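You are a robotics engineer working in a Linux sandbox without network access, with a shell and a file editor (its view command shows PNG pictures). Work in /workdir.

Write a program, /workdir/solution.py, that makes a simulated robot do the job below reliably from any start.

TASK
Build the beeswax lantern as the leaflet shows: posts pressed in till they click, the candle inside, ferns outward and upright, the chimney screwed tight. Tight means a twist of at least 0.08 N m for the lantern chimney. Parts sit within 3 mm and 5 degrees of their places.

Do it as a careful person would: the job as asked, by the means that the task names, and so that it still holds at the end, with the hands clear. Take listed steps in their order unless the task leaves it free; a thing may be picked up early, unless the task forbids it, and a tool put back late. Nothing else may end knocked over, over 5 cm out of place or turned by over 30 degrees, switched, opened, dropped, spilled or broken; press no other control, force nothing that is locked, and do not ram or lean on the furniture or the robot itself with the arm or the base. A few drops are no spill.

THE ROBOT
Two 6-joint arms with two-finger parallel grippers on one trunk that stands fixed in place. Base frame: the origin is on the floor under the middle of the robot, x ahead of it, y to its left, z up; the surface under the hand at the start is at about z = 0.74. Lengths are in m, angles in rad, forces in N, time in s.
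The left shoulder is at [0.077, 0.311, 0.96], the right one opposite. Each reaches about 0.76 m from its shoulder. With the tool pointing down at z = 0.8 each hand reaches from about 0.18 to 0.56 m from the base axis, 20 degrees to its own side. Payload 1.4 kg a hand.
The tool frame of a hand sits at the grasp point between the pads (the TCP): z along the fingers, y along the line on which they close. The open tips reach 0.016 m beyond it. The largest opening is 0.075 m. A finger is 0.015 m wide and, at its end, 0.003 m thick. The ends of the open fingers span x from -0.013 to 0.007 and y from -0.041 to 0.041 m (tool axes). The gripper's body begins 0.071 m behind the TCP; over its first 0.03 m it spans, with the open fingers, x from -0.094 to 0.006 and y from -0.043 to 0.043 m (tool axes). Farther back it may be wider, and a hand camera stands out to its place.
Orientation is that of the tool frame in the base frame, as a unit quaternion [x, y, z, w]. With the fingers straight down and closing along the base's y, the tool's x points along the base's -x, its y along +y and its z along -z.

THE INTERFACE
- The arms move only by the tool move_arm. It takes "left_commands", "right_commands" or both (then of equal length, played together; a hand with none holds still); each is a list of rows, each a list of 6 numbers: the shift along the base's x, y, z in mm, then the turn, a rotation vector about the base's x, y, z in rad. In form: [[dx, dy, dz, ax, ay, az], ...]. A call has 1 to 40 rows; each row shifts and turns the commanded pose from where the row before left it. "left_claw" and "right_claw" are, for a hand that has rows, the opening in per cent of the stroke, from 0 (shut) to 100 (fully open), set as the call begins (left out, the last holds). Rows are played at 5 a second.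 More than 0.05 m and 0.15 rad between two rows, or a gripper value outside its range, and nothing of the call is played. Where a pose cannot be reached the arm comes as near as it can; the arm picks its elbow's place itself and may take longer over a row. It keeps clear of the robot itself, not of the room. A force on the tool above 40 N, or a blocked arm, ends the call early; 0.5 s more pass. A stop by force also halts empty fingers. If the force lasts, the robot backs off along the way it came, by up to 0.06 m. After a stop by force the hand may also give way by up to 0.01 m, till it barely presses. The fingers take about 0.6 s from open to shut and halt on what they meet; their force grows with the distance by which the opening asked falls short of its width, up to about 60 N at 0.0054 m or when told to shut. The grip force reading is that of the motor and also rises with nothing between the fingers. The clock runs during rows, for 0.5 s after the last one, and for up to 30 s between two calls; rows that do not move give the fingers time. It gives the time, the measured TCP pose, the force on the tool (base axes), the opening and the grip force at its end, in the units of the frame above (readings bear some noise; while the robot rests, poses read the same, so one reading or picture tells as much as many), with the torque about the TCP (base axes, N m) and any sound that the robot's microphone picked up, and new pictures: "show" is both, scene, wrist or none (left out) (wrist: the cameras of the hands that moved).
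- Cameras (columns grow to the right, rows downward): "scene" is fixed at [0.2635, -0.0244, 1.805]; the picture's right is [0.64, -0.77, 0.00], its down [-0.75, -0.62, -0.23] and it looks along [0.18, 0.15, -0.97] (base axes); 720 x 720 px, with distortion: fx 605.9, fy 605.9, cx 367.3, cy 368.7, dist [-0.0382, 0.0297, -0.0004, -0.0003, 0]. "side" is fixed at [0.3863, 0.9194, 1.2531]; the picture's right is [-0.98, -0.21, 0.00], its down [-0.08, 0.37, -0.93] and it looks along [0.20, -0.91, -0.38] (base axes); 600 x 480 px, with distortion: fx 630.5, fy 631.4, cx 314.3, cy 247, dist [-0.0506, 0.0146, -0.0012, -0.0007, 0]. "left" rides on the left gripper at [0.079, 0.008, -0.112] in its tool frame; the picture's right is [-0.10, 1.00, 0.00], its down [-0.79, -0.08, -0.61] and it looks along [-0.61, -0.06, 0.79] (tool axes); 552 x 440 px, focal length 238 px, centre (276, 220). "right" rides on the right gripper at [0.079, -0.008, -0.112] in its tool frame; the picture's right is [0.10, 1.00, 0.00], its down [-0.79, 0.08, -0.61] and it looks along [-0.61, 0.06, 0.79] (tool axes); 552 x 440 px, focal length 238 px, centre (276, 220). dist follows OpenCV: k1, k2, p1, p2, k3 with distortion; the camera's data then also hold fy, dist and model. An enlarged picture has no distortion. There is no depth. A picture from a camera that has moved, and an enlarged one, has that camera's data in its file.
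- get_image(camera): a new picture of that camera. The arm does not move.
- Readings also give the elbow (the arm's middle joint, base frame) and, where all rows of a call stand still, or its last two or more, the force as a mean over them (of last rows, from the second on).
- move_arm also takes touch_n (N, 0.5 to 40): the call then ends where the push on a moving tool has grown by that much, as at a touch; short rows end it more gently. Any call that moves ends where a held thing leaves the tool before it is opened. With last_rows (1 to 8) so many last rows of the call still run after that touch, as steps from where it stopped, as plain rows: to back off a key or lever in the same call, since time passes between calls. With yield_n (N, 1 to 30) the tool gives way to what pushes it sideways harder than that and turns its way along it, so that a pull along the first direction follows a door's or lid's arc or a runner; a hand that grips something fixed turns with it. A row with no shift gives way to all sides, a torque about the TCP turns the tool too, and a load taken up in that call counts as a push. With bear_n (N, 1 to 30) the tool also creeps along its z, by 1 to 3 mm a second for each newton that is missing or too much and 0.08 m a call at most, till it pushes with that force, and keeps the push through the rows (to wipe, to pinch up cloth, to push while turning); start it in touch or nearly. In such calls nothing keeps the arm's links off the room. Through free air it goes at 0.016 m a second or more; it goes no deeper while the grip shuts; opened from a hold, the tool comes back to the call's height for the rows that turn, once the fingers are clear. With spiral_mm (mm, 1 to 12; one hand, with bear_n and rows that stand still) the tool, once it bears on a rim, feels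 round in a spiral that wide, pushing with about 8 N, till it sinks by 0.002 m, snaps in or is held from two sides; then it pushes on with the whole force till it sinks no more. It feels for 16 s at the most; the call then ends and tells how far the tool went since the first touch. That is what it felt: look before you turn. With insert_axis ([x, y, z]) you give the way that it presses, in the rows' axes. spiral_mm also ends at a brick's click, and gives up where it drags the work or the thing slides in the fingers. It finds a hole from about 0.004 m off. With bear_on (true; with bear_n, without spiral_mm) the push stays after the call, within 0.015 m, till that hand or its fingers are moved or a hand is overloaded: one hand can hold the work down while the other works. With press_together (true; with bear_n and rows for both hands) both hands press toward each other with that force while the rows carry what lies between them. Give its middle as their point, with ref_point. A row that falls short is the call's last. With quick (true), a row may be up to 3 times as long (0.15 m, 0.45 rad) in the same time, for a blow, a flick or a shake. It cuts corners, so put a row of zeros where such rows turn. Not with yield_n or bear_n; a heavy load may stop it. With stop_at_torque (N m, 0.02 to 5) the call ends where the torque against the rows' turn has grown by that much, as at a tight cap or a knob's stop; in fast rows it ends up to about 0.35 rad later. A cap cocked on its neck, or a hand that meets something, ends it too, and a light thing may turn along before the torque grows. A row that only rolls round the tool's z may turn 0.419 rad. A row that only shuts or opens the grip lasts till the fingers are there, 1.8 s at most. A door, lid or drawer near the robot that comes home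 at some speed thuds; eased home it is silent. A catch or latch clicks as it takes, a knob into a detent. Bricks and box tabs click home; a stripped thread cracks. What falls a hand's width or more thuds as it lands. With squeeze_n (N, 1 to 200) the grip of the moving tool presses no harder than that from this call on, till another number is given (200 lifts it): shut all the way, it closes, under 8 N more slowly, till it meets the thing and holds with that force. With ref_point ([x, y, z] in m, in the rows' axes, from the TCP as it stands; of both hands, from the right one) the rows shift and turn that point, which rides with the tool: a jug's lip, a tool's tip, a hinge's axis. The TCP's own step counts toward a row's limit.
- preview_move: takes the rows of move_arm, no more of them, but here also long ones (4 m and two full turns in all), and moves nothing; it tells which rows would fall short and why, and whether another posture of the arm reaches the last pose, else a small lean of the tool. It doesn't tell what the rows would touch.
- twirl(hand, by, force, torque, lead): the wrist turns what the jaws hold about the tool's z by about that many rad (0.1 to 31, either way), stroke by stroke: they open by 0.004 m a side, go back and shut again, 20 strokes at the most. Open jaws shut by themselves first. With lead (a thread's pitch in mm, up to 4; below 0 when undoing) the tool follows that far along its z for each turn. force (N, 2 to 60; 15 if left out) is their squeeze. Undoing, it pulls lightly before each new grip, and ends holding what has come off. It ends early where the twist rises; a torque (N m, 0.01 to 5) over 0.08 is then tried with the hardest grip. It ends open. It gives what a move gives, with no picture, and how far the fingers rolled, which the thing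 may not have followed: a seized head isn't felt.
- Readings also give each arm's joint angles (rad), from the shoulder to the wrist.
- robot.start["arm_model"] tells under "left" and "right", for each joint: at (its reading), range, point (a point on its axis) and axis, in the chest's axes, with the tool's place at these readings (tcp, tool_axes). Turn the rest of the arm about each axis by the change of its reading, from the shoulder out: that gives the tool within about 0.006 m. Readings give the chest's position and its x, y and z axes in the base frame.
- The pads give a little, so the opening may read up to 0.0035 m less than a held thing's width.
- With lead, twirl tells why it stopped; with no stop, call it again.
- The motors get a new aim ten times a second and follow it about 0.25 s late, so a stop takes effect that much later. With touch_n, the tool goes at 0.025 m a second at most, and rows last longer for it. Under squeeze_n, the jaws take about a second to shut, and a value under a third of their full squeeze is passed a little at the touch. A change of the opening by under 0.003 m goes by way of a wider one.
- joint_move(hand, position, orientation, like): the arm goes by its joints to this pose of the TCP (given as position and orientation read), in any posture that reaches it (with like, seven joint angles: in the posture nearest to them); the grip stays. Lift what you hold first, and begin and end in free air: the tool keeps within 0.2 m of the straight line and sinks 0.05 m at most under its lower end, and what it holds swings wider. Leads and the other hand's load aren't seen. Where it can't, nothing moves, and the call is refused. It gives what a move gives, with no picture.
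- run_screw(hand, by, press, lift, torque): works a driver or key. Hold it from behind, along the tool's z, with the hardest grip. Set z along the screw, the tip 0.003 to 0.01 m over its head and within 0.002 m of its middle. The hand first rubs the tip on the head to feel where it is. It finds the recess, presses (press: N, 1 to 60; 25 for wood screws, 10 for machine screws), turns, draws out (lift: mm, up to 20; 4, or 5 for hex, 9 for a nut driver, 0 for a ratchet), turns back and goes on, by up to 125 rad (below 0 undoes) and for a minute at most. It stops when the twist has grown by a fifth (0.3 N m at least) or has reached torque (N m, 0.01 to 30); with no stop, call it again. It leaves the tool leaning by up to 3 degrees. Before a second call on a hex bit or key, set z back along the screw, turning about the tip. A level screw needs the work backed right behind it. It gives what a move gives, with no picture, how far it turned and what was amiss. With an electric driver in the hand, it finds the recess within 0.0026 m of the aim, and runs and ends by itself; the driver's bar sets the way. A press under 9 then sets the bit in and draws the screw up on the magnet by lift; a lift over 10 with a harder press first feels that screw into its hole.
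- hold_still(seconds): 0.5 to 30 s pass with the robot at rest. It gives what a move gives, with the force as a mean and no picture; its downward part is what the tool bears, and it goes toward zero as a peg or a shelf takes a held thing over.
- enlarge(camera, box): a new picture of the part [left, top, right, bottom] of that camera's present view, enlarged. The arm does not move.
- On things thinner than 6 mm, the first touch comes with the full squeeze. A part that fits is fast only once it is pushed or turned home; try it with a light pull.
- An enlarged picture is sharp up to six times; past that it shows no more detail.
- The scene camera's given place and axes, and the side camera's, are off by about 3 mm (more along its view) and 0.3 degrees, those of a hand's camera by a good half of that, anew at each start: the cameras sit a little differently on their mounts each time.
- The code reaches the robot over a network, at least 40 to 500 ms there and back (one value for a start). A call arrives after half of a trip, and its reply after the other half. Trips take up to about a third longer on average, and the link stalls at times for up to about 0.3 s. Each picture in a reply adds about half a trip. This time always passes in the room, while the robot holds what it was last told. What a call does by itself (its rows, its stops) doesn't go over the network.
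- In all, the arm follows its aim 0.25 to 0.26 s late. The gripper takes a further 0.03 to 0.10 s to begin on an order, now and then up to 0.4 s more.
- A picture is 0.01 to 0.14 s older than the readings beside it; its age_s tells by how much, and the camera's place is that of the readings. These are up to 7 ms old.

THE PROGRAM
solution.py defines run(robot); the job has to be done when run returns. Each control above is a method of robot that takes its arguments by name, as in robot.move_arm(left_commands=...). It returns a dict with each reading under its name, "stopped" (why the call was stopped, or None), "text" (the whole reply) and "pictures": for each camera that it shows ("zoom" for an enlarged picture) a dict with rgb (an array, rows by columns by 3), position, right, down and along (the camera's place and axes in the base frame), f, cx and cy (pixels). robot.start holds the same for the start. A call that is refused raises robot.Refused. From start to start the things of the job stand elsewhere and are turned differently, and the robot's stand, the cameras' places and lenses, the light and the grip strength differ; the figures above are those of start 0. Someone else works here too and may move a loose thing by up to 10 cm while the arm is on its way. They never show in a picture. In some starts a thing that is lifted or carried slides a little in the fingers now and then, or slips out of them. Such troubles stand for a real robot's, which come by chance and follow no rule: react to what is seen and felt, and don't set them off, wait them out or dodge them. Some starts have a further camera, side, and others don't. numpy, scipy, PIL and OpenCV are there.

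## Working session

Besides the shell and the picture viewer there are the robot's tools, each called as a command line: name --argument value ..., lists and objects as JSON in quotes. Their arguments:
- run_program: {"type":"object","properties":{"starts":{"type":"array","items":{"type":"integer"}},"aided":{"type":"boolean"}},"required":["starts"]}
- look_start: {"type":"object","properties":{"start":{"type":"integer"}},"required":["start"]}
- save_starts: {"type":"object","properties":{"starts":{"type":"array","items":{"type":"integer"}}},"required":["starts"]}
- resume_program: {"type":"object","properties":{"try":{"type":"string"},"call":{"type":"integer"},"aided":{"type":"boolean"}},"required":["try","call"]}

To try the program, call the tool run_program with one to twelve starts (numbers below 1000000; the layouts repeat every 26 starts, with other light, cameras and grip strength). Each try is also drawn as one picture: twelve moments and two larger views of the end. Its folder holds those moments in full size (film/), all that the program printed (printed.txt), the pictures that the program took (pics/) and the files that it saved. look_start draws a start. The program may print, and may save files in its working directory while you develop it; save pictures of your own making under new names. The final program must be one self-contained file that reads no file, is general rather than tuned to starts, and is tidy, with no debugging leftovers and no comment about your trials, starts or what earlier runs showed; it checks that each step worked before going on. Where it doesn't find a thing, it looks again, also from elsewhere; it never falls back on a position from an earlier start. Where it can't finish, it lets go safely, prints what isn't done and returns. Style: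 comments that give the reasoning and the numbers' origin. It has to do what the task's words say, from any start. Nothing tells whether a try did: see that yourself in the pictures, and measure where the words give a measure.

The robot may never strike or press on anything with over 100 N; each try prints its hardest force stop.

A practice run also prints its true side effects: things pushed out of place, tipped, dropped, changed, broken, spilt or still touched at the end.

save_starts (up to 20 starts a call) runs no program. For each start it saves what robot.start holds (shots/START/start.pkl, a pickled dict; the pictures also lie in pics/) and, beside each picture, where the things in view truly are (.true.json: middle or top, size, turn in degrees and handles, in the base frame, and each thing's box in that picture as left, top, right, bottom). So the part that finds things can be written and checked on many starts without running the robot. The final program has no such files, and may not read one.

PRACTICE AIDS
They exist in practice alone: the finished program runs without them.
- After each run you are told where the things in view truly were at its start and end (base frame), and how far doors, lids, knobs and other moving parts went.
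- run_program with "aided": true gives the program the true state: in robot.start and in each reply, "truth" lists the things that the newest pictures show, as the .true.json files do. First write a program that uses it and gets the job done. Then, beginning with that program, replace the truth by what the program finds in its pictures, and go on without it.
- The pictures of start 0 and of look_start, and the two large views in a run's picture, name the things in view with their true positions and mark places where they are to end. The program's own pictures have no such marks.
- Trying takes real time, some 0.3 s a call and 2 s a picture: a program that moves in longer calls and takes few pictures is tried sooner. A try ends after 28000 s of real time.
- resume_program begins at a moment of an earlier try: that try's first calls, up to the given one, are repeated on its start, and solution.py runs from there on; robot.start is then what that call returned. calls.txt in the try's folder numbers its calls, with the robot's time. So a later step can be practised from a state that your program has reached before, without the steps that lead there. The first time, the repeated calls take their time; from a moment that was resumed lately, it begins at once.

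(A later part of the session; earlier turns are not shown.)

```bash
cd /workdir && cat src/80_job.py
```

```text
# ---------------------------------------------------------------------------
# The job
# ---------------------------------------------------------------------------
POSTS_TOP = BASE_HEIGHT - TENON + POST_TOP      # above the base's underside
CHIMNEY_HOME = POSTS_TOP + RING_TOP - 0.007     # its drum, 7 mm up, then lies on the roof's ring
THREAD = 0.004                                  # how much higher it stands before it is turned
SEATED = 0.0028                                 # the task allows 3 mm


def base_grips():
    """One fingertip stands on the floor of the candle's well, the other past the edge.

    Much tilt leaves only the tip's corner in the shallow well, which it works its way
    out of. The hand reaches as far by leaning, with the outer fingertip lower.
    """
    grips, opening = [], BASE_HALF - WELL_MOUTH + 0.014
    for tilt, lean, side, turn in itertools.product((10, 0, 17, 24, 36), (0, 8, 15), (-1, 1), turns(4)):
        tip = shift(0, side * (WELL_MOUTH - 0.006), BASE_HEIGHT - WELL_DEPTH + 0.001) @ pose(rot_x(-side * lean * DEG))
        tool = turn @ tip @ tool_at(np.zeros(3), tilt, pad=(0.002, -side * opening / 2, FINGER_TIP))
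        grips.append(Grip(tool, BASE_HALF - WELL_MOUTH + lean / 5000, opening, 0.016, 0, ((tilt - 5) / 14) ** 2 + lean / 60))
    return grips


def wall_grips():
    """On either end wall of the pane holder, 17 mm thick, with one fingertip in the empty slot behind it."""
    return [Grip(tool_at((0, end * 0.073, 0.022), tilt, heading, (-0.003, 0, 0.011)), 0.017, 0.023, 0.012, 0, tilt / 60)
            for end in (-1, 1) for tilt in (0, 15) for heading in (0, 180)]


def hook_grips():
    """The shut fingertips in the roof's ring. Rolled onto its side, the hand reaches 0.03 m farther."""
    return [Grip(turn @ tool_at((0.006, 0, 0.004), tilt, pad=(0, 0, FINGER_TIP)) @ pose(rot_z(roll * DEG)) @ shift(x=0.007),
                 0, 0, 0.015, 0, tilt / 20) for tilt in (35, 42, 48, 54) for roll in (-90, 90) for turn in turns(24)]


def post_grips():
    # At 13 degrees of tilt the push runs through the soft wrist joints and does not bend them.
    upright = [Grip(tool_at((0, 0, POST_TOP - 0.014), tilt), 2 * POST_HALF, 0.032, 0.044, 0.028, abs(tilt - 13) / 30)
               for tilt in (13, 22, 0, 32, 42)]
    # One that has fallen over is taken with the fingertips, aslant, so that the hand can stand it up.
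    lying = [Grip(tool_at((0, 0, POST_TOP - 0.016), tilt, pad=(-0.003, 0, 0.012)), 2 * POST_HALF, 0.032, 0.034, 0.03, AWKWARD + tilt / 50)
             for tilt in (48, 56, 64)]
    return upright + lying


def candle_grips():
    near = [Grip(tool_at((0, 0, CANDLE_HEIGHT - 0.006), tilt, pad=(-0.003, 0, 0.008)), 2 * CANDLE_RADIUS, 0.058, 0.02, 0.02,
                 abs(tilt - 18) / 60) for tilt in (18, 10, 26, 34)]
    far = [Grip(tool_at((0, 0, 0.04), tilt, pad=(-0.003, 0, ahead)), 2 * CANDLE_RADIUS, 0.062, 0.018, 0.012, AWKWARD + tilt / 20)
           for tilt, ahead in ((42, 0.01), (50, 0.01), (56, 0.012), (61, 0.014), (65, 0.018), (66, 0.022))]
    return near + far


def pane_grips():
    leans = (10, -0.006), (0, -0.012), (20, 0), (-12, -0.02), (32, 0), (-25, -0.025), (45, -0.015)
    return [Grip(tool_at((along * math.cos(heading * DEG), 0, PANE_HEIGHT - 0.016), tilt, heading), PANE_THICK, 0.02, 0.038, 0.032,
                 abs(tilt - 10) / 50 + abs(along) * 10) for tilt, along in leans for heading in (0, 180)]


def roof_grips():
    """One finger goes into the ring, the other past the edge."""
    width = ROOF_HALF - RING_INNER
    grips = []
    for tilt, side in itertools.product((15, 5, 25, 35, 45), (-1, 1)):
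        height = 0.002 + 0.006 * (math.cos(tilt * DEG) + math.sin(tilt * DEG))
        tool = tool_at((0, side * (RING_INNER + width / 2), height), tilt, pad=(-0.003, 0, 0.01))
        grips.append(Grip(tool, width + 0.001, width + 0.014, 0.018, 0.025, abs(tilt - 15) / 60))
    return grips


def chimney_grips():
    near = [Grip(tool_at((0, 0, 0.017), tilt, pad=(-0.003, 0, 0.01)), 2 * CHIMNEY_RADIUS, 0.066, 0.038, 0.02, abs(tilt - 10) / 60)
            for tilt in (0, 10, 20, 30, 40)]
    far = [Grip(tool_at((0, 0, 0.018), tilt, pad=(-0.003, 0, ahead)), 2 * CHIMNEY_RADIUS, 0.068, 0.024, 0.012, AWKWARD + tilt / 20)
           for tilt, ahead in ((47, 0.01), (53, 0.013), (57, 0.018), (59, 0.023))]
    return near + far


GRIPS = {"base": base_grips(), "post": post_grips(), "candle": candle_grips(), "pane": pane_grips(),
         "roof": roof_grips(), "chimney": chimney_grips()}


class Job(Handling):
    def __init__(self, robot):
        super().__init__(robot)
        # Till they are found, the things are thought of as standing under the robot, facing it.
        for kind in CUES:
            thing = Body(kind, standing(0, 0, -90 * DEG))
            thing.T, thing.doubt = settled(thing), surveyed(thing)
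            self.things.append(thing)
        for kind, floor in (("post", 0.008), ("pane", 0.006)):
            holder, = self.all(kind + " holder")
            self.things += [Body(kind, shift(*np.multiply(PITCH[holder.kind], k)) @ shift(z=floor), holder) for k in (-1.5, -0.5, 0.5, 1.5)]
        self.base, = self.all("base")
        self.mounted = []
        self.rack_home = None

    def look_round(self):
        self.survey()
        for hand in self.hands:
            self.inspect(hand, self.base)
            self.park(hand)

    def find_ferns(self):
        """Turns each pane's axes so that its -y points out of the fern's face; the other face is plain."""
        panes = self.all("pane")
        hand = self.nearest_hand(panes[0])
        self.inspect(hand, panes[0], facing=0.6)
        for pane in panes:
            view, T = hand.view(corners_of(pane)), pane.world()
            lens = hand.camera.world()[:3, 3]
            slant = unit(lens - T[:3, 3]) @ T[:3, 1]
            face = apply(T, list(itertools.product(np.linspace(-0.025, 0.025, 25), [np.sign(slant) * PANE_THICK / 2],
                                                   np.linspace(0.02, 0.095, 30))))
            pixels = view.project(face)[0]
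            seen = view.inside(pixels) & unhidden(lens, face, self.screens(), pane)
            if seen.mean() > 0.3 and abs(slant) > 0.3:
                # The green leaves cover 4 per cent or more of such a patch.
                red = tints(view.colours(pixels[None]))[0, seen, 0]
                green = (red < np.percentile(red, 80) - 0.15).mean()
                if green > 0.04 if slant > 0 else green < 0.004:
                    pane.T = pane.T @ pose(rot_z(np.pi))

    def unmounted(self, kind):
        """The parts of a kind that are still to be mounted; one that has left its holder comes alone."""
        parts = [part for part in self.all(kind) if part not in self.mounted]
        return [part for part in parts if part.parent not in self.all(kind + " holder")] or parts

    def find_stray(self, kind):
        """Seeks a post or pane that has left the fingers: back in its slot, in its seat, or fallen over."""
        part = self.unmounted(kind)[0]
        if part.parent:
            return
        for seat in filter(None, (part.slot, part.seat)):
            part.T, part.parent = seat.T, seat.parent
            hand = self.nearest_hand(part)
            self.park(self.other(hand))
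            if self.face(hand, part, facing=0.6) and self.gauge([hand], part, seat) < 0.006:
                return
        part.attach(None)
        for view in self.overviews() if kind == "post" else ():
            if Chart(view).find_fallen(part, self.apart_from(part) + self.limbs(), self.front_edge) > FOUND + 0.1:
                with contextlib.suppress(Trouble):
                    return self.tell_ends(part)
        raise Trouble("a %s has fallen where the hands can't take it up" % kind)

    def tell_ends(self, post):
        """Looks at a lying post from close by, and puts its pin at the end where the edges match better."""
        hand, post.doubt = self.nearest_hand(post), FALLEN
        self.inspect(hand, post, facing=0.6)
        views, options = [hand.view(), hand.view(corners_of(post))], []
        for post.T in (post.T, post.T @ pose(rot_x(np.pi), (0, 0, 2 * POST_MIDDLE))):
            options.append((-Fit(views, [post], self.screens(), {post: FALLEN}).refine().support()[0], post.T))
        post.T, post.doubt = cheapest(options)[1], FALLEN

    def vacant(self, kind, T):
        """The places that quarter turns of the base bring T to, as far as no part has taken them."""
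        taken = [part.T[:2, 3] for part in self.mounted if part.kind == kind]
        return [turn @ T for turn in turns(4) if all(norm((turn @ T)[:2, 3] - p) > 0.01 for p in taken)]

    def site(self):
        """The best pose for the base, its outlines on the way there, and the small things that stand in them.

        Screwing needs the fingers straight down, which they are only within about 0.43 m
        of a shoulder. With a corner toward the hand that sets the panes, that hand turns
        by 45 degrees for each of them.
        """
        setter, poster = (self.nearest_hand(self.all(kind)[0]).name for kind in ("pane holder", "post holder"))
        small = [thing for thing in self.things if thing.kind in ("candle", "chimney", "roof")]
        fixed = Obstacles(self.apart_from(self.base, *small), table=False)
        each = [Obstacles([thing], table=False) for thing in small]
        skin, options = self.base.shape.skin(0.02), []
        xs = np.arange(max(0.29, self.front_edge + 0.09), 0.45, 0.015)
        for x, y, skew in itertools.product(xs, np.arange(-0.21, 0.22, 0.015), (-12, 0, 12)):
            turn = wrap(bearing(setter, (x, y)) + (45 + skew) * DEG - yaw_of(self.base.T), np.pi / 2)
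            cost = (((norm(shoulder(setter)[:2] - (x, y)) - 0.35) / 0.04) ** 2 + (skew / 20) ** 2
                    + max(0, (norm(shoulder(poster)[:2] - (x, y)) - 0.42) / 0.08) ** 2)
            options.append((cost, standing(x, y, yaw_of(self.base.T) + turn)))
        best = (np.inf,)
        for cost, T in sorted(options, key=lambda option: option[0]):
            if cost > best[0]:
                break
            way = [between(self.base.T, T, part) for part in np.linspace(0.2, 1, 9)]
            swept = np.vstack([apply(P, skin) for P in way])
            # The drag strays by up to 0.015 m; round the site the fingers need 0.03 m.
            room = [min(o.distances(swept).min() - 0.015, o.clearance(T, skin) - 0.03) for o in [fixed] + each]
            in_way = [thing for thing, spare in zip(small, room[1:]) if spare < 0]
            best = cheapest([best, (cost + (min(room[0], 0) / 0.004) ** 2 + 2 * len(in_way), T, way, in_way)])
        return best[1:]

    def bring_base(self):
        """Draws the base to where both hands can work on it; it is too heavy to lift."""
        for _ in range(8):
            goal, way, in_way = self.site()
            distance, angle = gap(self.base.T, goal)
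            if distance < 0.025 and angle < 10 * DEG and not in_way:
                return
            if in_way:
                self.set_aside(in_way[0], GRIPS[in_way[0].kind], [Body("base", T) for T in way])
            else:
                self.drag(self.base, GRIPS["base"], goal, force=9.0, down=2.0)
        raise Trouble("the base does not come to its site")

    def mount(self, part, seats, mouth, tolerance, forces, clear=0.028):
        """Carries a part to a seat and presses it home with growing force; a post has to click."""
        hand, seat = self.fetch(part, GRIPS[part.kind], seats, mouth + clear)
        part.seat = seat
        self.insert(hand, seat, mouth, tolerance, clear)
        for newtons in forces:
            if not hand.clicked:
                self.press(hand, seat, newtons)
        if part.kind == "post" and not hand.clicked:
            # The click may have gone unheard; a post that has not taken comes out at this pull.
            self.press(hand, seat, -5)
        if not hand.clicked and self.above(hand, seat) > 0.003:
            raise Trouble("the %s does not go home" % part.kind)
        self.let_go(hand, hand.grip)
        if not self.is_home(hand, part, seat):
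            part.attach(None)
            part.doubt = NUDGED
            raise Trouble("the %s is not in its place" % part.kind)
        self.mounted.append(part)

    def is_home(self, hand, part, seat):
        """Whether a part just let go is in its seat; where the nearest views leave doubt, the other hand has a look."""
        part.T, part.parent = seat.T, seat.parent
        if self.gauge([eye for eye in (self.lookout, hand) if eye], part, seat) < SEATED or hand.clicked:
            return True
        self.park(hand)
        self.inspect(self.other(hand), self.base)
        return self.gauge([self.other(hand)], part, seat) < SEATED

    def mount_post(self):
        self.find_stray("post")
        if not self.mounted:
            self.bring_base()       # someone may have moved it since
        post = self.unmounted("post")[0]
        near = shoulder(self.nearest_hand(post).name)
        # The farthest socket comes first, so that no post stands between the hand and its work.
        socket = max(self.vacant("post", shift(SOCKET_AT, SOCKET_AT, BASE_HEIGHT - TENON)),
                     key=lambda T: norm((self.base.T @ T)[:3, 3] - near))
        seats = [Seat(socket @ turn, self.base) for turn in turns(4)]
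        self.mount(post, seats, TENON, (0.0006, 0.0006, 0.0015, 0.012, 0.012, 0.02), (4, 7, 10, 14, 18))

    def mount_candle(self):
        seats = [Seat(turn @ shift(z=BASE_HEIGHT - WELL_DEPTH), self.base) for turn in turns(8)]
        self.mount(self.all("candle")[0], seats, WELL_DEPTH, (0.0006, 0.0006, 0.0015, 0.015, 0.015, 0.05), (3,), clear=0.08)

    def pairing(self):
        """The best pairing of panes and sides, the nearest pane first, each with the cost of its way."""
        panes, sides = self.unmounted("pane"), [Seat(T, self.base) for T in self.vacant("pane", shift(0, -SOCKET_AT, BASE_HEIGHT))]
        costs = np.array([[self.choose(pane, GRIPS["pane"], [side], PANE_HEIGHT + 0.03)[0] for side in sides] for pane in panes])
        order = min(itertools.permutations(range(len(sides)), len(panes)),
                    key=lambda order: np.square(np.minimum(costs[range(len(panes)), order], 99)).sum())
        return [(row[k], pane, sides[k]) for row, pane, k in zip(costs, panes, order)]

    def slide_rack(self, goal):
        rack, = self.all("pane holder")
        self.drag(rack, wall_grips(), goal, force=1.5, down=0.5)

    def bring_rack(self):
        """Draws the pane holder nearer and turns its end to the hand, as little as brings all panes within reach."""
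        rack, = self.all("pane holder")
        start, name, options = rack.T, self.nearest_hand(rack).name, []
        for x, y, share in itertools.product(np.arange(0, -0.17, -0.02), np.arange(-0.16, 0.17, 0.04), (0, 0.5, 1)):
            place = start[:2, 3] + (x, y)
            turn = share * wrap(bearing(name, place) - yaw_of(start) - np.pi / 2, np.pi)
            # The hand takes a pane with its wrist in the pane's plane; that is easy only up to here.
            if norm(place - shoulder(name)[:2]) < 0.47 and place[0] > self.front_edge + 0.11:
                options.append((10 * math.hypot(x, y) + abs(turn), standing(*place, yaw_of(start) + turn)))
        goal = self.best_goal(rack, wall_grips(), options, lambda: max(pair[0] for pair in self.pairing()))
        if self.rack_home is None:
            self.rack_home = start
        self.slide_rack(goal)

    def return_rack(self):
        rack, = self.all("pane holder")
        for _ in range(4):
            if self.rack_home is None or max(np.divide(gap(rack.T, self.rack_home), (0.025, 15 * DEG))) < 1:
                return
            self.slide_rack(self.rack_home)
        raise Trouble("the pane holder does not go back to its place")

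    def mount_pane(self):
        self.find_stray("pane")
        cost, pane, side = self.pairing()[0]
        if cost > AWKWARD:
            self.bring_rack()
            cost, pane, side = self.pairing()[0]
        self.mount(pane, [side], POSTS_TOP - BASE_HEIGHT, (0.0006, 0.0004, 0.0012, 0.025, 0.014, 0.006), (3,))

    def mount_roof(self):
        seats = [Seat(turn @ shift(z=POSTS_TOP), self.base) for turn in turns(4)]
        roof, = self.all("roof")

        def effort():
            return self.choose(roof, GRIPS["roof"], seats, 0.04)[0]

        for _ in range(3):
            if roof.parent is None and effort() > AWKWARD:
                ahead = bearing(self.nearest_hand(roof).name, roof.T[:3, 3])
                goals = [(way * 10 + abs(aside), shift(*rot_z(ahead + aside) @ (-way, 0, 0)) @ roof.T)
                         for way in (0.045, 0.06, 0.08, 0.1, 0.13) for aside in np.linspace(-1.3, 1.3, 27)]
                self.drag(roof, hook_grips(), self.best_goal(roof, hook_grips(), goals, effort), force=2.5, down=1.5)
        self.mount(roof, seats, PIN_TOP - POST_TOP, (0.0008, 0.0008, 0.0012, 0.015, 0.015, 0.01), (3, 6))

    def mount_chimney(self):
        seats = [Seat(turn @ shift(z=CHIMNEY_HOME + THREAD), self.base) for turn in turns(12)]
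        self.mount(self.all("chimney")[0], seats, 0.003, (0.0006, 0.0006, 0.0012, 0.012, 0.012, 0.05), (2,))

    def screw(self):
        """Turns the chimney clockwise, stroke by stroke, till it is tight."""
        chimney, = self.all("chimney")
        hand, grip = self.nearest_hand(self.base), GRIPS["chimney"][0]
        ahead = bearing(hand.name, self.base.T[:3, 3])

        def grasp(angle):
            return standing(*self.base.T[:2, 3], ahead + angle, chimney.world()[2, 3]) @ grip.tool

        chimney.T = inverse(self.base.T) @ grasp(0) @ inverse(grip.tool)
        self.reach_for(hand, chimney, grip)
        angle, tight = 0.0, False
        for _ in range(12):
            hand.follow([hand.joints_for(grasp(a))[0] for a in np.linspace(angle, 0.9, 14)])
            hand.steer(hand, grasp(0.9), (0.0007, 0.0007, 0.001, 0.01, 0.01, 0.05))
            # With this squeeze the pads slip at about 0.4 N m, before the lantern turns on the table.
            self.pinch(hand, chimney, grip, squeeze=10)
            angle, twist = 0.9, 0.0
            while angle > -0.9 and not tight:
                step = 0.2 if twist < 0.11 else 0.03
                hand.follow([hand.yielding(hand.joints_for(grasp(a))[0], DOWN * 1.5, hand.T[:3, 3])
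                             for a in np.linspace(angle, angle - step, 4)[1:]])
                angle, twist = angle - step, hand.reply[hand.name + "_torque"][2]
                # The joints' friction adds up to 0.1 N m to the reading.
                tight = twist > 0.27
            self.let_go(hand, grip, rise=tight)
            if tight:
                break
        if not (tight and self.is_home(hand, chimney, Seat(shift(z=CHIMNEY_HOME), self.base))):
            raise Trouble("the chimney is not tight")

    def attempt(self, step):
        """Does a step; after any trouble it draws back, looks at the whole table and tries anew."""
        for failures in range(6):
            try:
                if failures:
                    for hand in self.hands:
                        self.withdraw(hand)
                    self.survey()
                for hand in self.hands:
                    if hand.held and failures == 2:
                        self.put_down(hand)     # a new grip may do better
                return step()
            except Trouble as trouble:
                last = trouble
        raise last

    def steps(self):
        return ([self.look_round, self.find_ferns, self.bring_base] + [self.mount_post] * 4 + [self.mount_candle] + [self.mount_pane] * 4
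                + [self.return_rack, self.mount_roof, self.mount_chimney, self.screw])

    def clear_hands(self):
        """Sets down what a hand still holds and takes both hands away."""
        for hand in self.hands:
            with contextlib.suppress(Trouble):
                self.withdraw(hand)
                if hand.held:
                    self.put_down(hand)
        for hand in self.hands:
            with contextlib.suppress(Trouble):
                self.park(hand)
                if hand.held:
                    self.lower(hand, Seat(standing(*hand.held.world()[:2, 3], yaw_of(hand.held.world())), None), 0, 0.006)
                    self.let_go(hand, hand.grip)


def run(robot):
    job = Job(robot)
    steps = job.steps()
    try:
        while steps:
            job.attempt(steps[0])
            steps.pop(0)
        print("The lantern is built.")
    except Trouble as trouble:
        print("Not done:", ", ".join(step.__name__.replace("_", " ") for step in steps), "-", trouble)
    job.clear_hands()
```

```bash
cd /workdir && cat src/35_survey.py src/25_parts.py
```

```text
# ---------------------------------------------------------------------------
# Finding things on the table
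# ---------------------------------------------------------------------------
# A colour's tint is its log red/green, log blue/green and log green, less those
# of the table top; that takes out the light's strength and the camera's cast.
WOOD, SLATE, WALNUT = (0, 0, 0), (-0.41, 0.43, -0.53), (-0.08, 0.19, -0.67)
PINE, WAX, BRASS = (-0.19, 0.10, 0.07), (-0.13, -0.28, 0.14), (-0.08, -0.47, 0)
PINK, PAPER = (0.06, 0.45, 0.02), (-0.31, 0.35, 0.55)
TINT_SPREAD = (0.07, 0.09, 0.45)

# What gives a thing away: its tints, and the height and radius of their patch.
CUES = {"base": ([SLATE], BASE_HEIGHT, 0.07), "roof": ([WALNUT], 0.012, 0.065),
        "candle": ([PINK], CANDLE_HEIGHT, 0.018), "chimney": ([BRASS], 0.035, 0.024),
        "pane holder": ([WAX, PINE], 0.05, 0.075), "post holder": ([PINE, WALNUT], 0.025, 0.075),
        "roof rest": ([PINE], 0.012, 0.05)}
PITCH = {"post holder": (0.048, 0, 0), "pane holder": (0, 0.04, 0)}     # from slot to slot
SYMMETRY = {"base": 4, "post": 4, "pane": 1, "roof": 4, "candle": 36, "chimney": 36,
            "pane holder": 2, "post holder": 2, "roof rest": 2}
FALLEN = (0.004, 0.005, 0.005, 0.06, 0.06, 0.01)        # the spread of a lying post's pose; one end may rest on something


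def surveyed(thing):
    """The spread of a pose found from afar. The roof may lie tilted on its rest."""
    return (0.004, 0.004, 0.005, 0.06, 0.06, 0.04) if thing.kind == "roof" else (0.004, 0.004, 0.0002, 0.002, 0.002, 0.04)


def settled(thing):
    """A thing's pose once it has come to rest upright below where it is; the roof may lie on its 12 mm rest."""
    T = thing.world()
    return standing(*T[:2, 3], yaw_of(T), TABLE + 0.006 * (thing.kind == "roof"))


def tints(colours):
    red, green, blue = np.moveaxis(np.log(colours + 8), -1, 0)
    return np.stack([red - green, blue - green, green], -1)


class Chart:
    """A view redrawn from straight above, on a grid over the table."""
    GRID = 0.004
    PLACES = np.stack(np.meshgrid(np.arange(0.16, 1.04, GRID), np.arange(-0.66, 0.66, GRID), indexing="ij"), -1)

    def __init__(self, view):
        self.view = view
        level, shown = self.level(0)
        # The table top fills most of the space ahead of the robot.
        ahead = shown & (abs(self.PLACES - (0.5, 0)) < (0.2, 0.5)).all(-1)
        self.table = np.median(level[ahead], 0) if ahead.any() else np.zeros(3)

    def level(self, height):
        pixels, depth = self.view.project(np.dstack([self.PLACES, np.full(self.PLACES.shape[:2], TABLE + height)]))
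        return tints(self.view.colours(np.clip(pixels, -9, 9999))), self.view.inside(pixels) & (depth > 0.02)

    def likeness(self, tint, height):
        level, shown = self.level(height)
        return np.float32(np.exp(-0.5 * (((level - self.table - tint) / TINT_SPREAD) ** 2).sum(-1)) * shown)

    def offsets(self, reach):
        steps = np.arange(-round(reach / self.GRID), round(reach / self.GRID) + 1) * self.GRID
        return np.stack(np.meshgrid(steps, steps, indexing="ij"), -1)

    @staticmethod
    def mean_over(values, region):
        return cv2.filter2D(values, -1, np.float32(region / region.sum()), borderType=cv2.BORDER_CONSTANT)

    def patches(self, colours, height, taken):
        """The likeness to any of the tints, leaving out what the bodies in `taken` cover."""
        likeness = np.max([self.likeness(tint, height) for tint in colours], 0)
        cells = np.nonzero(likeness > 0.05)
        pixels = self.view.project(np.c_[self.PLACES[cells], np.full(len(cells[0]), TABLE + height)])[0]
        likeness[cells] *= unhidden(self.view.frame.world()[:3, 3], self.view.on_level(pixels, TABLE), taken)
        return likeness

    def spots(self, colours, height, radius, taken):
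        """The likeliest places of a round patch."""
        likeness, distance = self.patches(colours, height, taken), norm(self.offsets(radius * 1.6), axis=-1)
        score = self.mean_over(likeness, distance < radius) - self.mean_over(likeness, abs(distance / radius - 1.4) < 0.2)
        found = []
        while len(found) < 4 and score.max() > max([0.04] + [0.4 * s for s, _ in found]):
            found.append((score.max(), self.PLACES[np.unravel_index(score.argmax(), score.shape)]))
            score[norm(self.PLACES - found[-1][1], axis=-1) < radius] = 0
        return [place for _, place in found]

    def leaflet(self):
        """The pose of the leaflet's lower edge: paper behind it, table top before it and at its ends."""
        paper, wood = self.likeness(PAPER, 0), self.likeness(WOOD, 0)
        best = (0.7, None)
        for yaw in np.arange(-45, 46, 2.5) * DEG:
            back, along = np.moveaxis(self.offsets(0.25) @ rot_z(yaw)[:2, :2], -1, 0)
            sheet, ends = abs(along) < 0.21, abs(abs(along) - 0.225) < 0.015
            score = (self.mean_over(paper - wood, sheet & (abs(back - 0.025) < 0.025))
                     + self.mean_over(wood - paper, sheet & (abs(back + 0.012) < 0.012))
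                     + self.mean_over(wood - paper, ends & (abs(back - 0.015) < 0.015)) / 2)
            if score.max() > best[0]:
                best = (score.max(), standing(*self.PLACES[np.unravel_index(score.argmax(), score.shape)], yaw))
        return best[1]

    def front_edge(self):
        """The least x from which the table top is seen to go on."""
        middle = abs(self.PLACES[0, :, 1]) < 0.4
        wooden = (self.likeness(WOOD, 0)[:, middle] > 0.4).mean(1) > 0.35
        return self.PLACES[np.convolve(wooden, np.ones(4), "valid").argmax(), 0, 0]

    def match(self, thing, family, others, T, spread, tries):
        """How well the view shows a thing near a pose, and at which."""
        thing.T = T
        share, count = Fit([self.view], family, others, {thing: spread}).locate(thing, tries, 0.002).support()
        return share * min(1, count / 40), thing.T

    def find_fallen(self, post, others, front_edge):
        """Lays a post along the dark bar, on the table or on the base, that it matches best; returns how well it does."""
        base, = [thing for thing in others if thing.kind == "base"]
        dark = self.patches([WALNUT], 2 * POST_HALF, [thing for thing in others if thing is not base])
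        dark *= (self.PLACES[..., 0] > front_edge) & (abs(self.PLACES[..., 1]) < 0.55)
        bars = []
        for yaw in np.arange(0, 180, 6) * DEG:
            along, across = abs(np.moveaxis(self.offsets(0.06) @ rot_z(yaw)[:2, :2], -1, 0))
            bar, beside = (along < 0.055) & (across < POST_HALF), (along < 0.055) & (abs(across - 0.018) < 0.005)
            score = self.mean_over(dark, bar) - self.mean_over(dark, beside)
            bars.append((score.max(), *self.PLACES[np.unravel_index(score.argmax(), score.shape)], yaw))
        options = []
        for _, x, y, yaw in sorted(bars, reverse=True)[:6]:
            on_base = abs(apply(inverse(base.T), (x, y, 0))[:2]).max() < BASE_HALF
            T = standing(x, y, yaw, TABLE + POST_HALF + BASE_HEIGHT * on_base) @ pose(rot_y(np.pi / 2)) @ shift(z=-POST_MIDDLE)
            options.append(self.match(post, [post], others, T, FALLEN, 12))
        score, post.T = max(options, key=lambda option: option[0])
        return score

    def find(self, thing, family, others):
        """Puts a thing, with what rides on it, where the view shows it best; returns how well it does."""
        before, options = thing.T, [(0.0, thing.T)]
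        period = 2 * np.pi / (SYMMETRY[thing.kind] if len(family) in (1, 5) else 1)
        for member in family:
            if member.kind in CUES:
                colours, height, radius = CUES[member.kind]
                spread = (radius / 5, radius / 5, 0.0002, 0.002, 0.002, 0.06)
                for place in self.spots(colours, height + member.world()[2, 3] - TABLE, radius, others):
                    # Of turns that look alike, the one nearest to the last known is taken.
                    for turn in wrap(np.arange(0, period - 0.01, 10 * DEG), period):
                        T = standing(*place, yaw_of(before) + turn, before[2, 3])
                        options.append(self.match(thing, family, others, T, spread, 1))
                    if max(score for score, _ in options) > 0.7:
                        break
        score, thing.T = max(options, key=lambda option: option[0])
        if score:
            # A holder matches nearly as well some slots farther on.
            slots = {tuple(np.multiply(PITCH.get(thing.kind, (0, 0, 0)), k)) for k in range(-3, 4)}
            poses = [thing.T @ shift(*slot) for slot in slots]
            options = [self.match(thing, family, others, T, surveyed(thing), 12) for T in poses]
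            score, thing.T = max(options, key=lambda option: option[0])
        return score
# The parts' sizes in m, measured in enlarged pictures. Each part's origin is
# the middle of its underside, with z up.
CORNERS = [(1, 1), (-1, 1), (-1, -1), (1, -1)]
BASE_HALF, BASE_HEIGHT = 0.07, 0.026
SOCKET_AT = 0.052                   # sockets, pins and the roof's holes, from the middle
SOCKET_MOUTH, WELL_MOUTH, WELL_DEPTH = 0.0075, 0.0235, 0.006
POST_HALF, GROOVE_HALF, GROOVE_DEPTH = 0.0088, 0.0029, 0.005
TENON_HALF, TENON = 0.0058, 0.012
POST_TOP, PIN_TOP, PIN_RADIUS = 0.122, 0.132, 0.003
POST_MIDDLE = (TENON + POST_TOP) / 2
PANE_HALF, PANE_THICK, PANE_HEIGHT = 0.047, 0.0045, 0.108
ROOF_HALF, ROOF_THICK, RING_TOP = 0.066, 0.010, 0.013
RING_INNER, RING_OUTER = 0.0205, 0.027
CANDLE_RADIUS, CANDLE_HEIGHT = 0.022, 0.05
CHIMNEY_RADIUS, CHIMNEY_HEIGHT = 0.026, 0.044


def span(middle, half):
    return middle - half, middle + half


def base_shape():
    shape = Shape()
    shape.box(span(0, BASE_HALF), span(0, BASE_HALF), (0, BASE_HEIGHT), 0.005, foot=0.5)
    for sx, sy in CORNERS:
        x, y = sx * SOCKET_AT, sy * SOCKET_AT
        shape.rectangle(span(x, SOCKET_MOUTH), span(y, SOCKET_MOUTH), BASE_HEIGHT, 0.004)
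    shape.circle(WELL_MOUTH, BASE_HEIGHT, 28, weight=0.5)
    return shape.bound(span(0, BASE_HALF), span(0, BASE_HALF), (0, BASE_HEIGHT))


def post_shape():
    shape = Shape()
    for sx, sy in CORNERS:
        shape.box(sorted((sx * GROOVE_HALF, sx * POST_HALF)), sorted((sy * GROOVE_HALF, sy * POST_HALF)),
                  (TENON, POST_TOP), 0.008)
    core = span(0, POST_HALF - GROOVE_DEPTH)
    shape.solids.append(block(core, core, (TENON, POST_TOP)))
    shape.box(span(0, TENON_HALF), span(0, TENON_HALF), (0, TENON), 0.004)
    shape.flank(PIN_RADIUS, POST_TOP, PIN_TOP - 0.003, 3)
    shape.bound(span(0, PIN_RADIUS), span(0, PIN_RADIUS), (POST_TOP, PIN_TOP))
    return shape.bound(span(0, POST_HALF), span(0, POST_HALF), (0, POST_TOP))


def pane_shape():
    shape = Shape()
    shape.box(span(0, PANE_HALF), span(0, PANE_THICK / 2), (0, PANE_HEIGHT), 0.005)
    return shape.bound(span(0, PANE_HALF), span(0, PANE_THICK / 2), (0, PANE_HEIGHT))


def roof_shape():
    shape = Shape()
    shape.box(span(0, ROOF_HALF), span(0, ROOF_HALF), (0, ROOF_THICK), 0.005, foot=0.7)
    shape.circle(RING_OUTER, RING_TOP, 32)
    shape.circle(RING_INNER, ROOF_THICK + 0.001, 24, weight=0.5)
    for sx, sy in CORNERS:
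        shape.circle(0.0033, ROOF_THICK, 8, (sx * SOCKET_AT, sy * SOCKET_AT))
    return shape.bound(span(0, ROOF_HALF), span(0, ROOF_HALF), (0, RING_TOP))


def candle_shape():
    shape = Shape()
    shape.solids.append(drum(CANDLE_RADIUS, 0, CANDLE_RADIUS, CANDLE_HEIGHT))
    shape.circle(CANDLE_RADIUS, 0, 32)
    shape.circle(CANDLE_RADIUS, CANDLE_HEIGHT, 32)
    shape.circle(0.0195, CANDLE_HEIGHT, 32, weight=0.5)
    shape.flank(CANDLE_RADIUS, 0, CANDLE_HEIGHT, 12)
    return shape.bound(span(0, CANDLE_RADIUS), span(0, CANDLE_RADIUS), (0, CANDLE_HEIGHT))


def chimney_shape():
    shape = Shape()
    shape.solids += [drum(RING_INNER, 0, RING_INNER, 0.007), drum(CHIMNEY_RADIUS, 0.007, CHIMNEY_RADIUS, 0.023),
                     drum(0.025, 0.035, 0.001, CHIMNEY_HEIGHT)]
    shape.circle(CHIMNEY_RADIUS, 0.007, 32)
    shape.circle(CHIMNEY_RADIUS, 0.023, 32)
    shape.circle(0.025, 0.035, 32)
    shape.flank(CHIMNEY_RADIUS, 0.007, 0.023, 8)
    shape.circle(RING_INNER, 0, 24)
    shape.flank(RING_INNER, 0, 0.007, 3)
    return shape.bound(span(0, CHIMNEY_RADIUS), span(0, CHIMNEY_RADIUS), (0, CHIMNEY_HEIGHT))


def post_holder_shape():
    shape = Shape()
    shape.box(span(0, 0.095), span(0, 0.026), (0, 0.02), 0.006, foot=0.5)
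    return shape.bound(span(0, 0.095), span(0, 0.026), (0, 0.02))


def pane_holder_shape():
    shape = Shape()
    shape.box(span(0, 0.04), span(0, 0.08), (0, 0.026), 0.006, foot=0.5)
    return shape.bound(span(0, 0.04), span(0, 0.08), (0, 0.026))


def rest_shape():
    shape = Shape()
    for x in (-0.035, 0.035):
        shape.box(span(x, 0.006), span(0, 0.05), (0, 0.012), 0.006, foot=0)
    shape.box(span(0, 0.029), span(0, 0.006), (0, 0.012), 0.006, foot=0)
    return shape.bound(span(0, 0.041), span(0, 0.05), (0, 0.012))


def leaflet_shape():
    """A board that leans back by 36 degrees from its lower edge; its bounds have 0.01 m to spare."""
    shape, lean = Shape(), pose(rot_y(36 * DEG))
    extent = (-0.01, 0.04), span(0, 0.225), (0, 0.34)
    shape.solids.append(block((0, 0.002), span(0, 0.21), (0, 0.33)).moved(lean))
    return shape.bound(*extent, lean).bound((0.05, 0.2), span(0, 0.22), (0, 0.1))


def trunk_shape():
    """The robot's slab, the arms' pedestals and the pole, as the scene camera shows them."""
    shape = Shape()
    for extent in [((-0.15, 0.168), span(0, 0.425), (0.84, 0.89)), (span(-0.04, 0.04), span(0, 0.04), (0.89, 1.8)),
                   (span(0.06, 0.045), span(0.3, 0.045), (0.89, 1.0)), (span(0.06, 0.045), span(-0.3, 0.045), (0.89, 1.0))]:
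        shape.bound(*extent)
        shape.solids.append(block(*extent))
    # The table may end 0.55 m to either side, with a wall close behind its edge.
    return shape.bound((-0.2, 1.2), (0.6, 0.8), (0, 2)).bound((-0.2, 1.2), (-0.8, -0.6), (0, 2))


SHAPES = {"base": base_shape(), "post": post_shape(), "pane": pane_shape(), "roof": roof_shape(),
          "candle": candle_shape(), "chimney": chimney_shape(), "post holder": post_holder_shape(),
          "pane holder": pane_holder_shape(), "roof rest": rest_shape(), "leaflet": leaflet_shape(),
          "trunk": trunk_shape()}


# A finger is a plate that widens toward the tool's -x and thickens outward
# from its tip to the gripper's body: z, its two edges in x, and its thickness,
# as an enlarged picture of the hand shows them.
FINGER_LEVELS = np.array([(-0.072, -0.092, 0.008, 0.025), (-0.062, -0.092, 0.008, 0.025),
                          (-0.040, -0.052, 0.007, 0.016), (-0.012, -0.030, 0.005, 0.007),
                          (0.016, -0.009, 0.003, 0.003)])
FINGER_TIP = 0.016
FULL_OPENING = 0.075
EMPTY = 0.0015      # shut fingers read less than this; on a pane or a post's pin they read 0.004


def finger_solids(side):
    slices = [[(x, side * y, z) for x in (x0, x1) for y in (0, thick)] for z, x0, x1, thick in FINGER_LEVELS]
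    return [Solid(a + b) for a, b in zip(slices, slices[1:])]


def finger_skin():
    points = []
    for z in np.linspace(-0.066, FINGER_TIP, 11):
        x0, x1, thick = (np.interp(z, FINGER_LEVELS[:, 0], column) for column in FINGER_LEVELS.T[1:])
        points += [(x, y, z) for x in np.linspace(x0, x1, math.ceil((x1 - x0) / 0.012) + 1) for y in (0, thick)]
    return np.array(points)


def palm_shape():
    """The gripper's body, the wrist behind it and the camera on its rod."""
    shape = Shape()
    for x, y, z in [((-0.094, 0.008), (-0.044, 0.044), (-0.098, -0.071)),
                    ((-0.092, -0.014), (-0.031, 0.031), (-0.2, -0.098)),
                    ((-0.014, 0.07), (-0.01, 0.01), (-0.14, -0.12))]:
        shape.bound(x, y, z)
    shape.solids = [block(*(B[:3, 3, None] + np.outer(half, (-1, 1)))) for B, half in shape.bounds[:2]]
    return shape.bound(span(0, 0.013), span(0, 0.021), (-0.024, 0.002), pose(rot_y(-38 * DEG), (0.079, 0, -0.112)))


FINGERS = {side: finger_solids(side) for side in (1, -1)}
FINGER_SKIN = finger_skin()
PALM = palm_shape()
PALM_SKIN = PALM.skin(0.016)


def gripper_shape(opening):
    shape = Shape().include(PALM, np.eye(4))
    shape.solids += [s.moved(shift(y=side * opening / 2)) for side in FINGERS for s in FINGERS[side]]
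    shape.bound((-0.094, 0.008), span(0, opening / 2 + 0.025), (-0.071, -0.03))
    return shape.bound((-0.045, 0.008), span(0, opening / 2 + 0.012), (-0.03, FINGER_TIP))


def gripper_skin(opening):
    finger = FINGER_SKIN + (0, opening / 2, 0)
    return np.vstack([PALM_SKIN, finger, finger * (1, -1, 1)])
```

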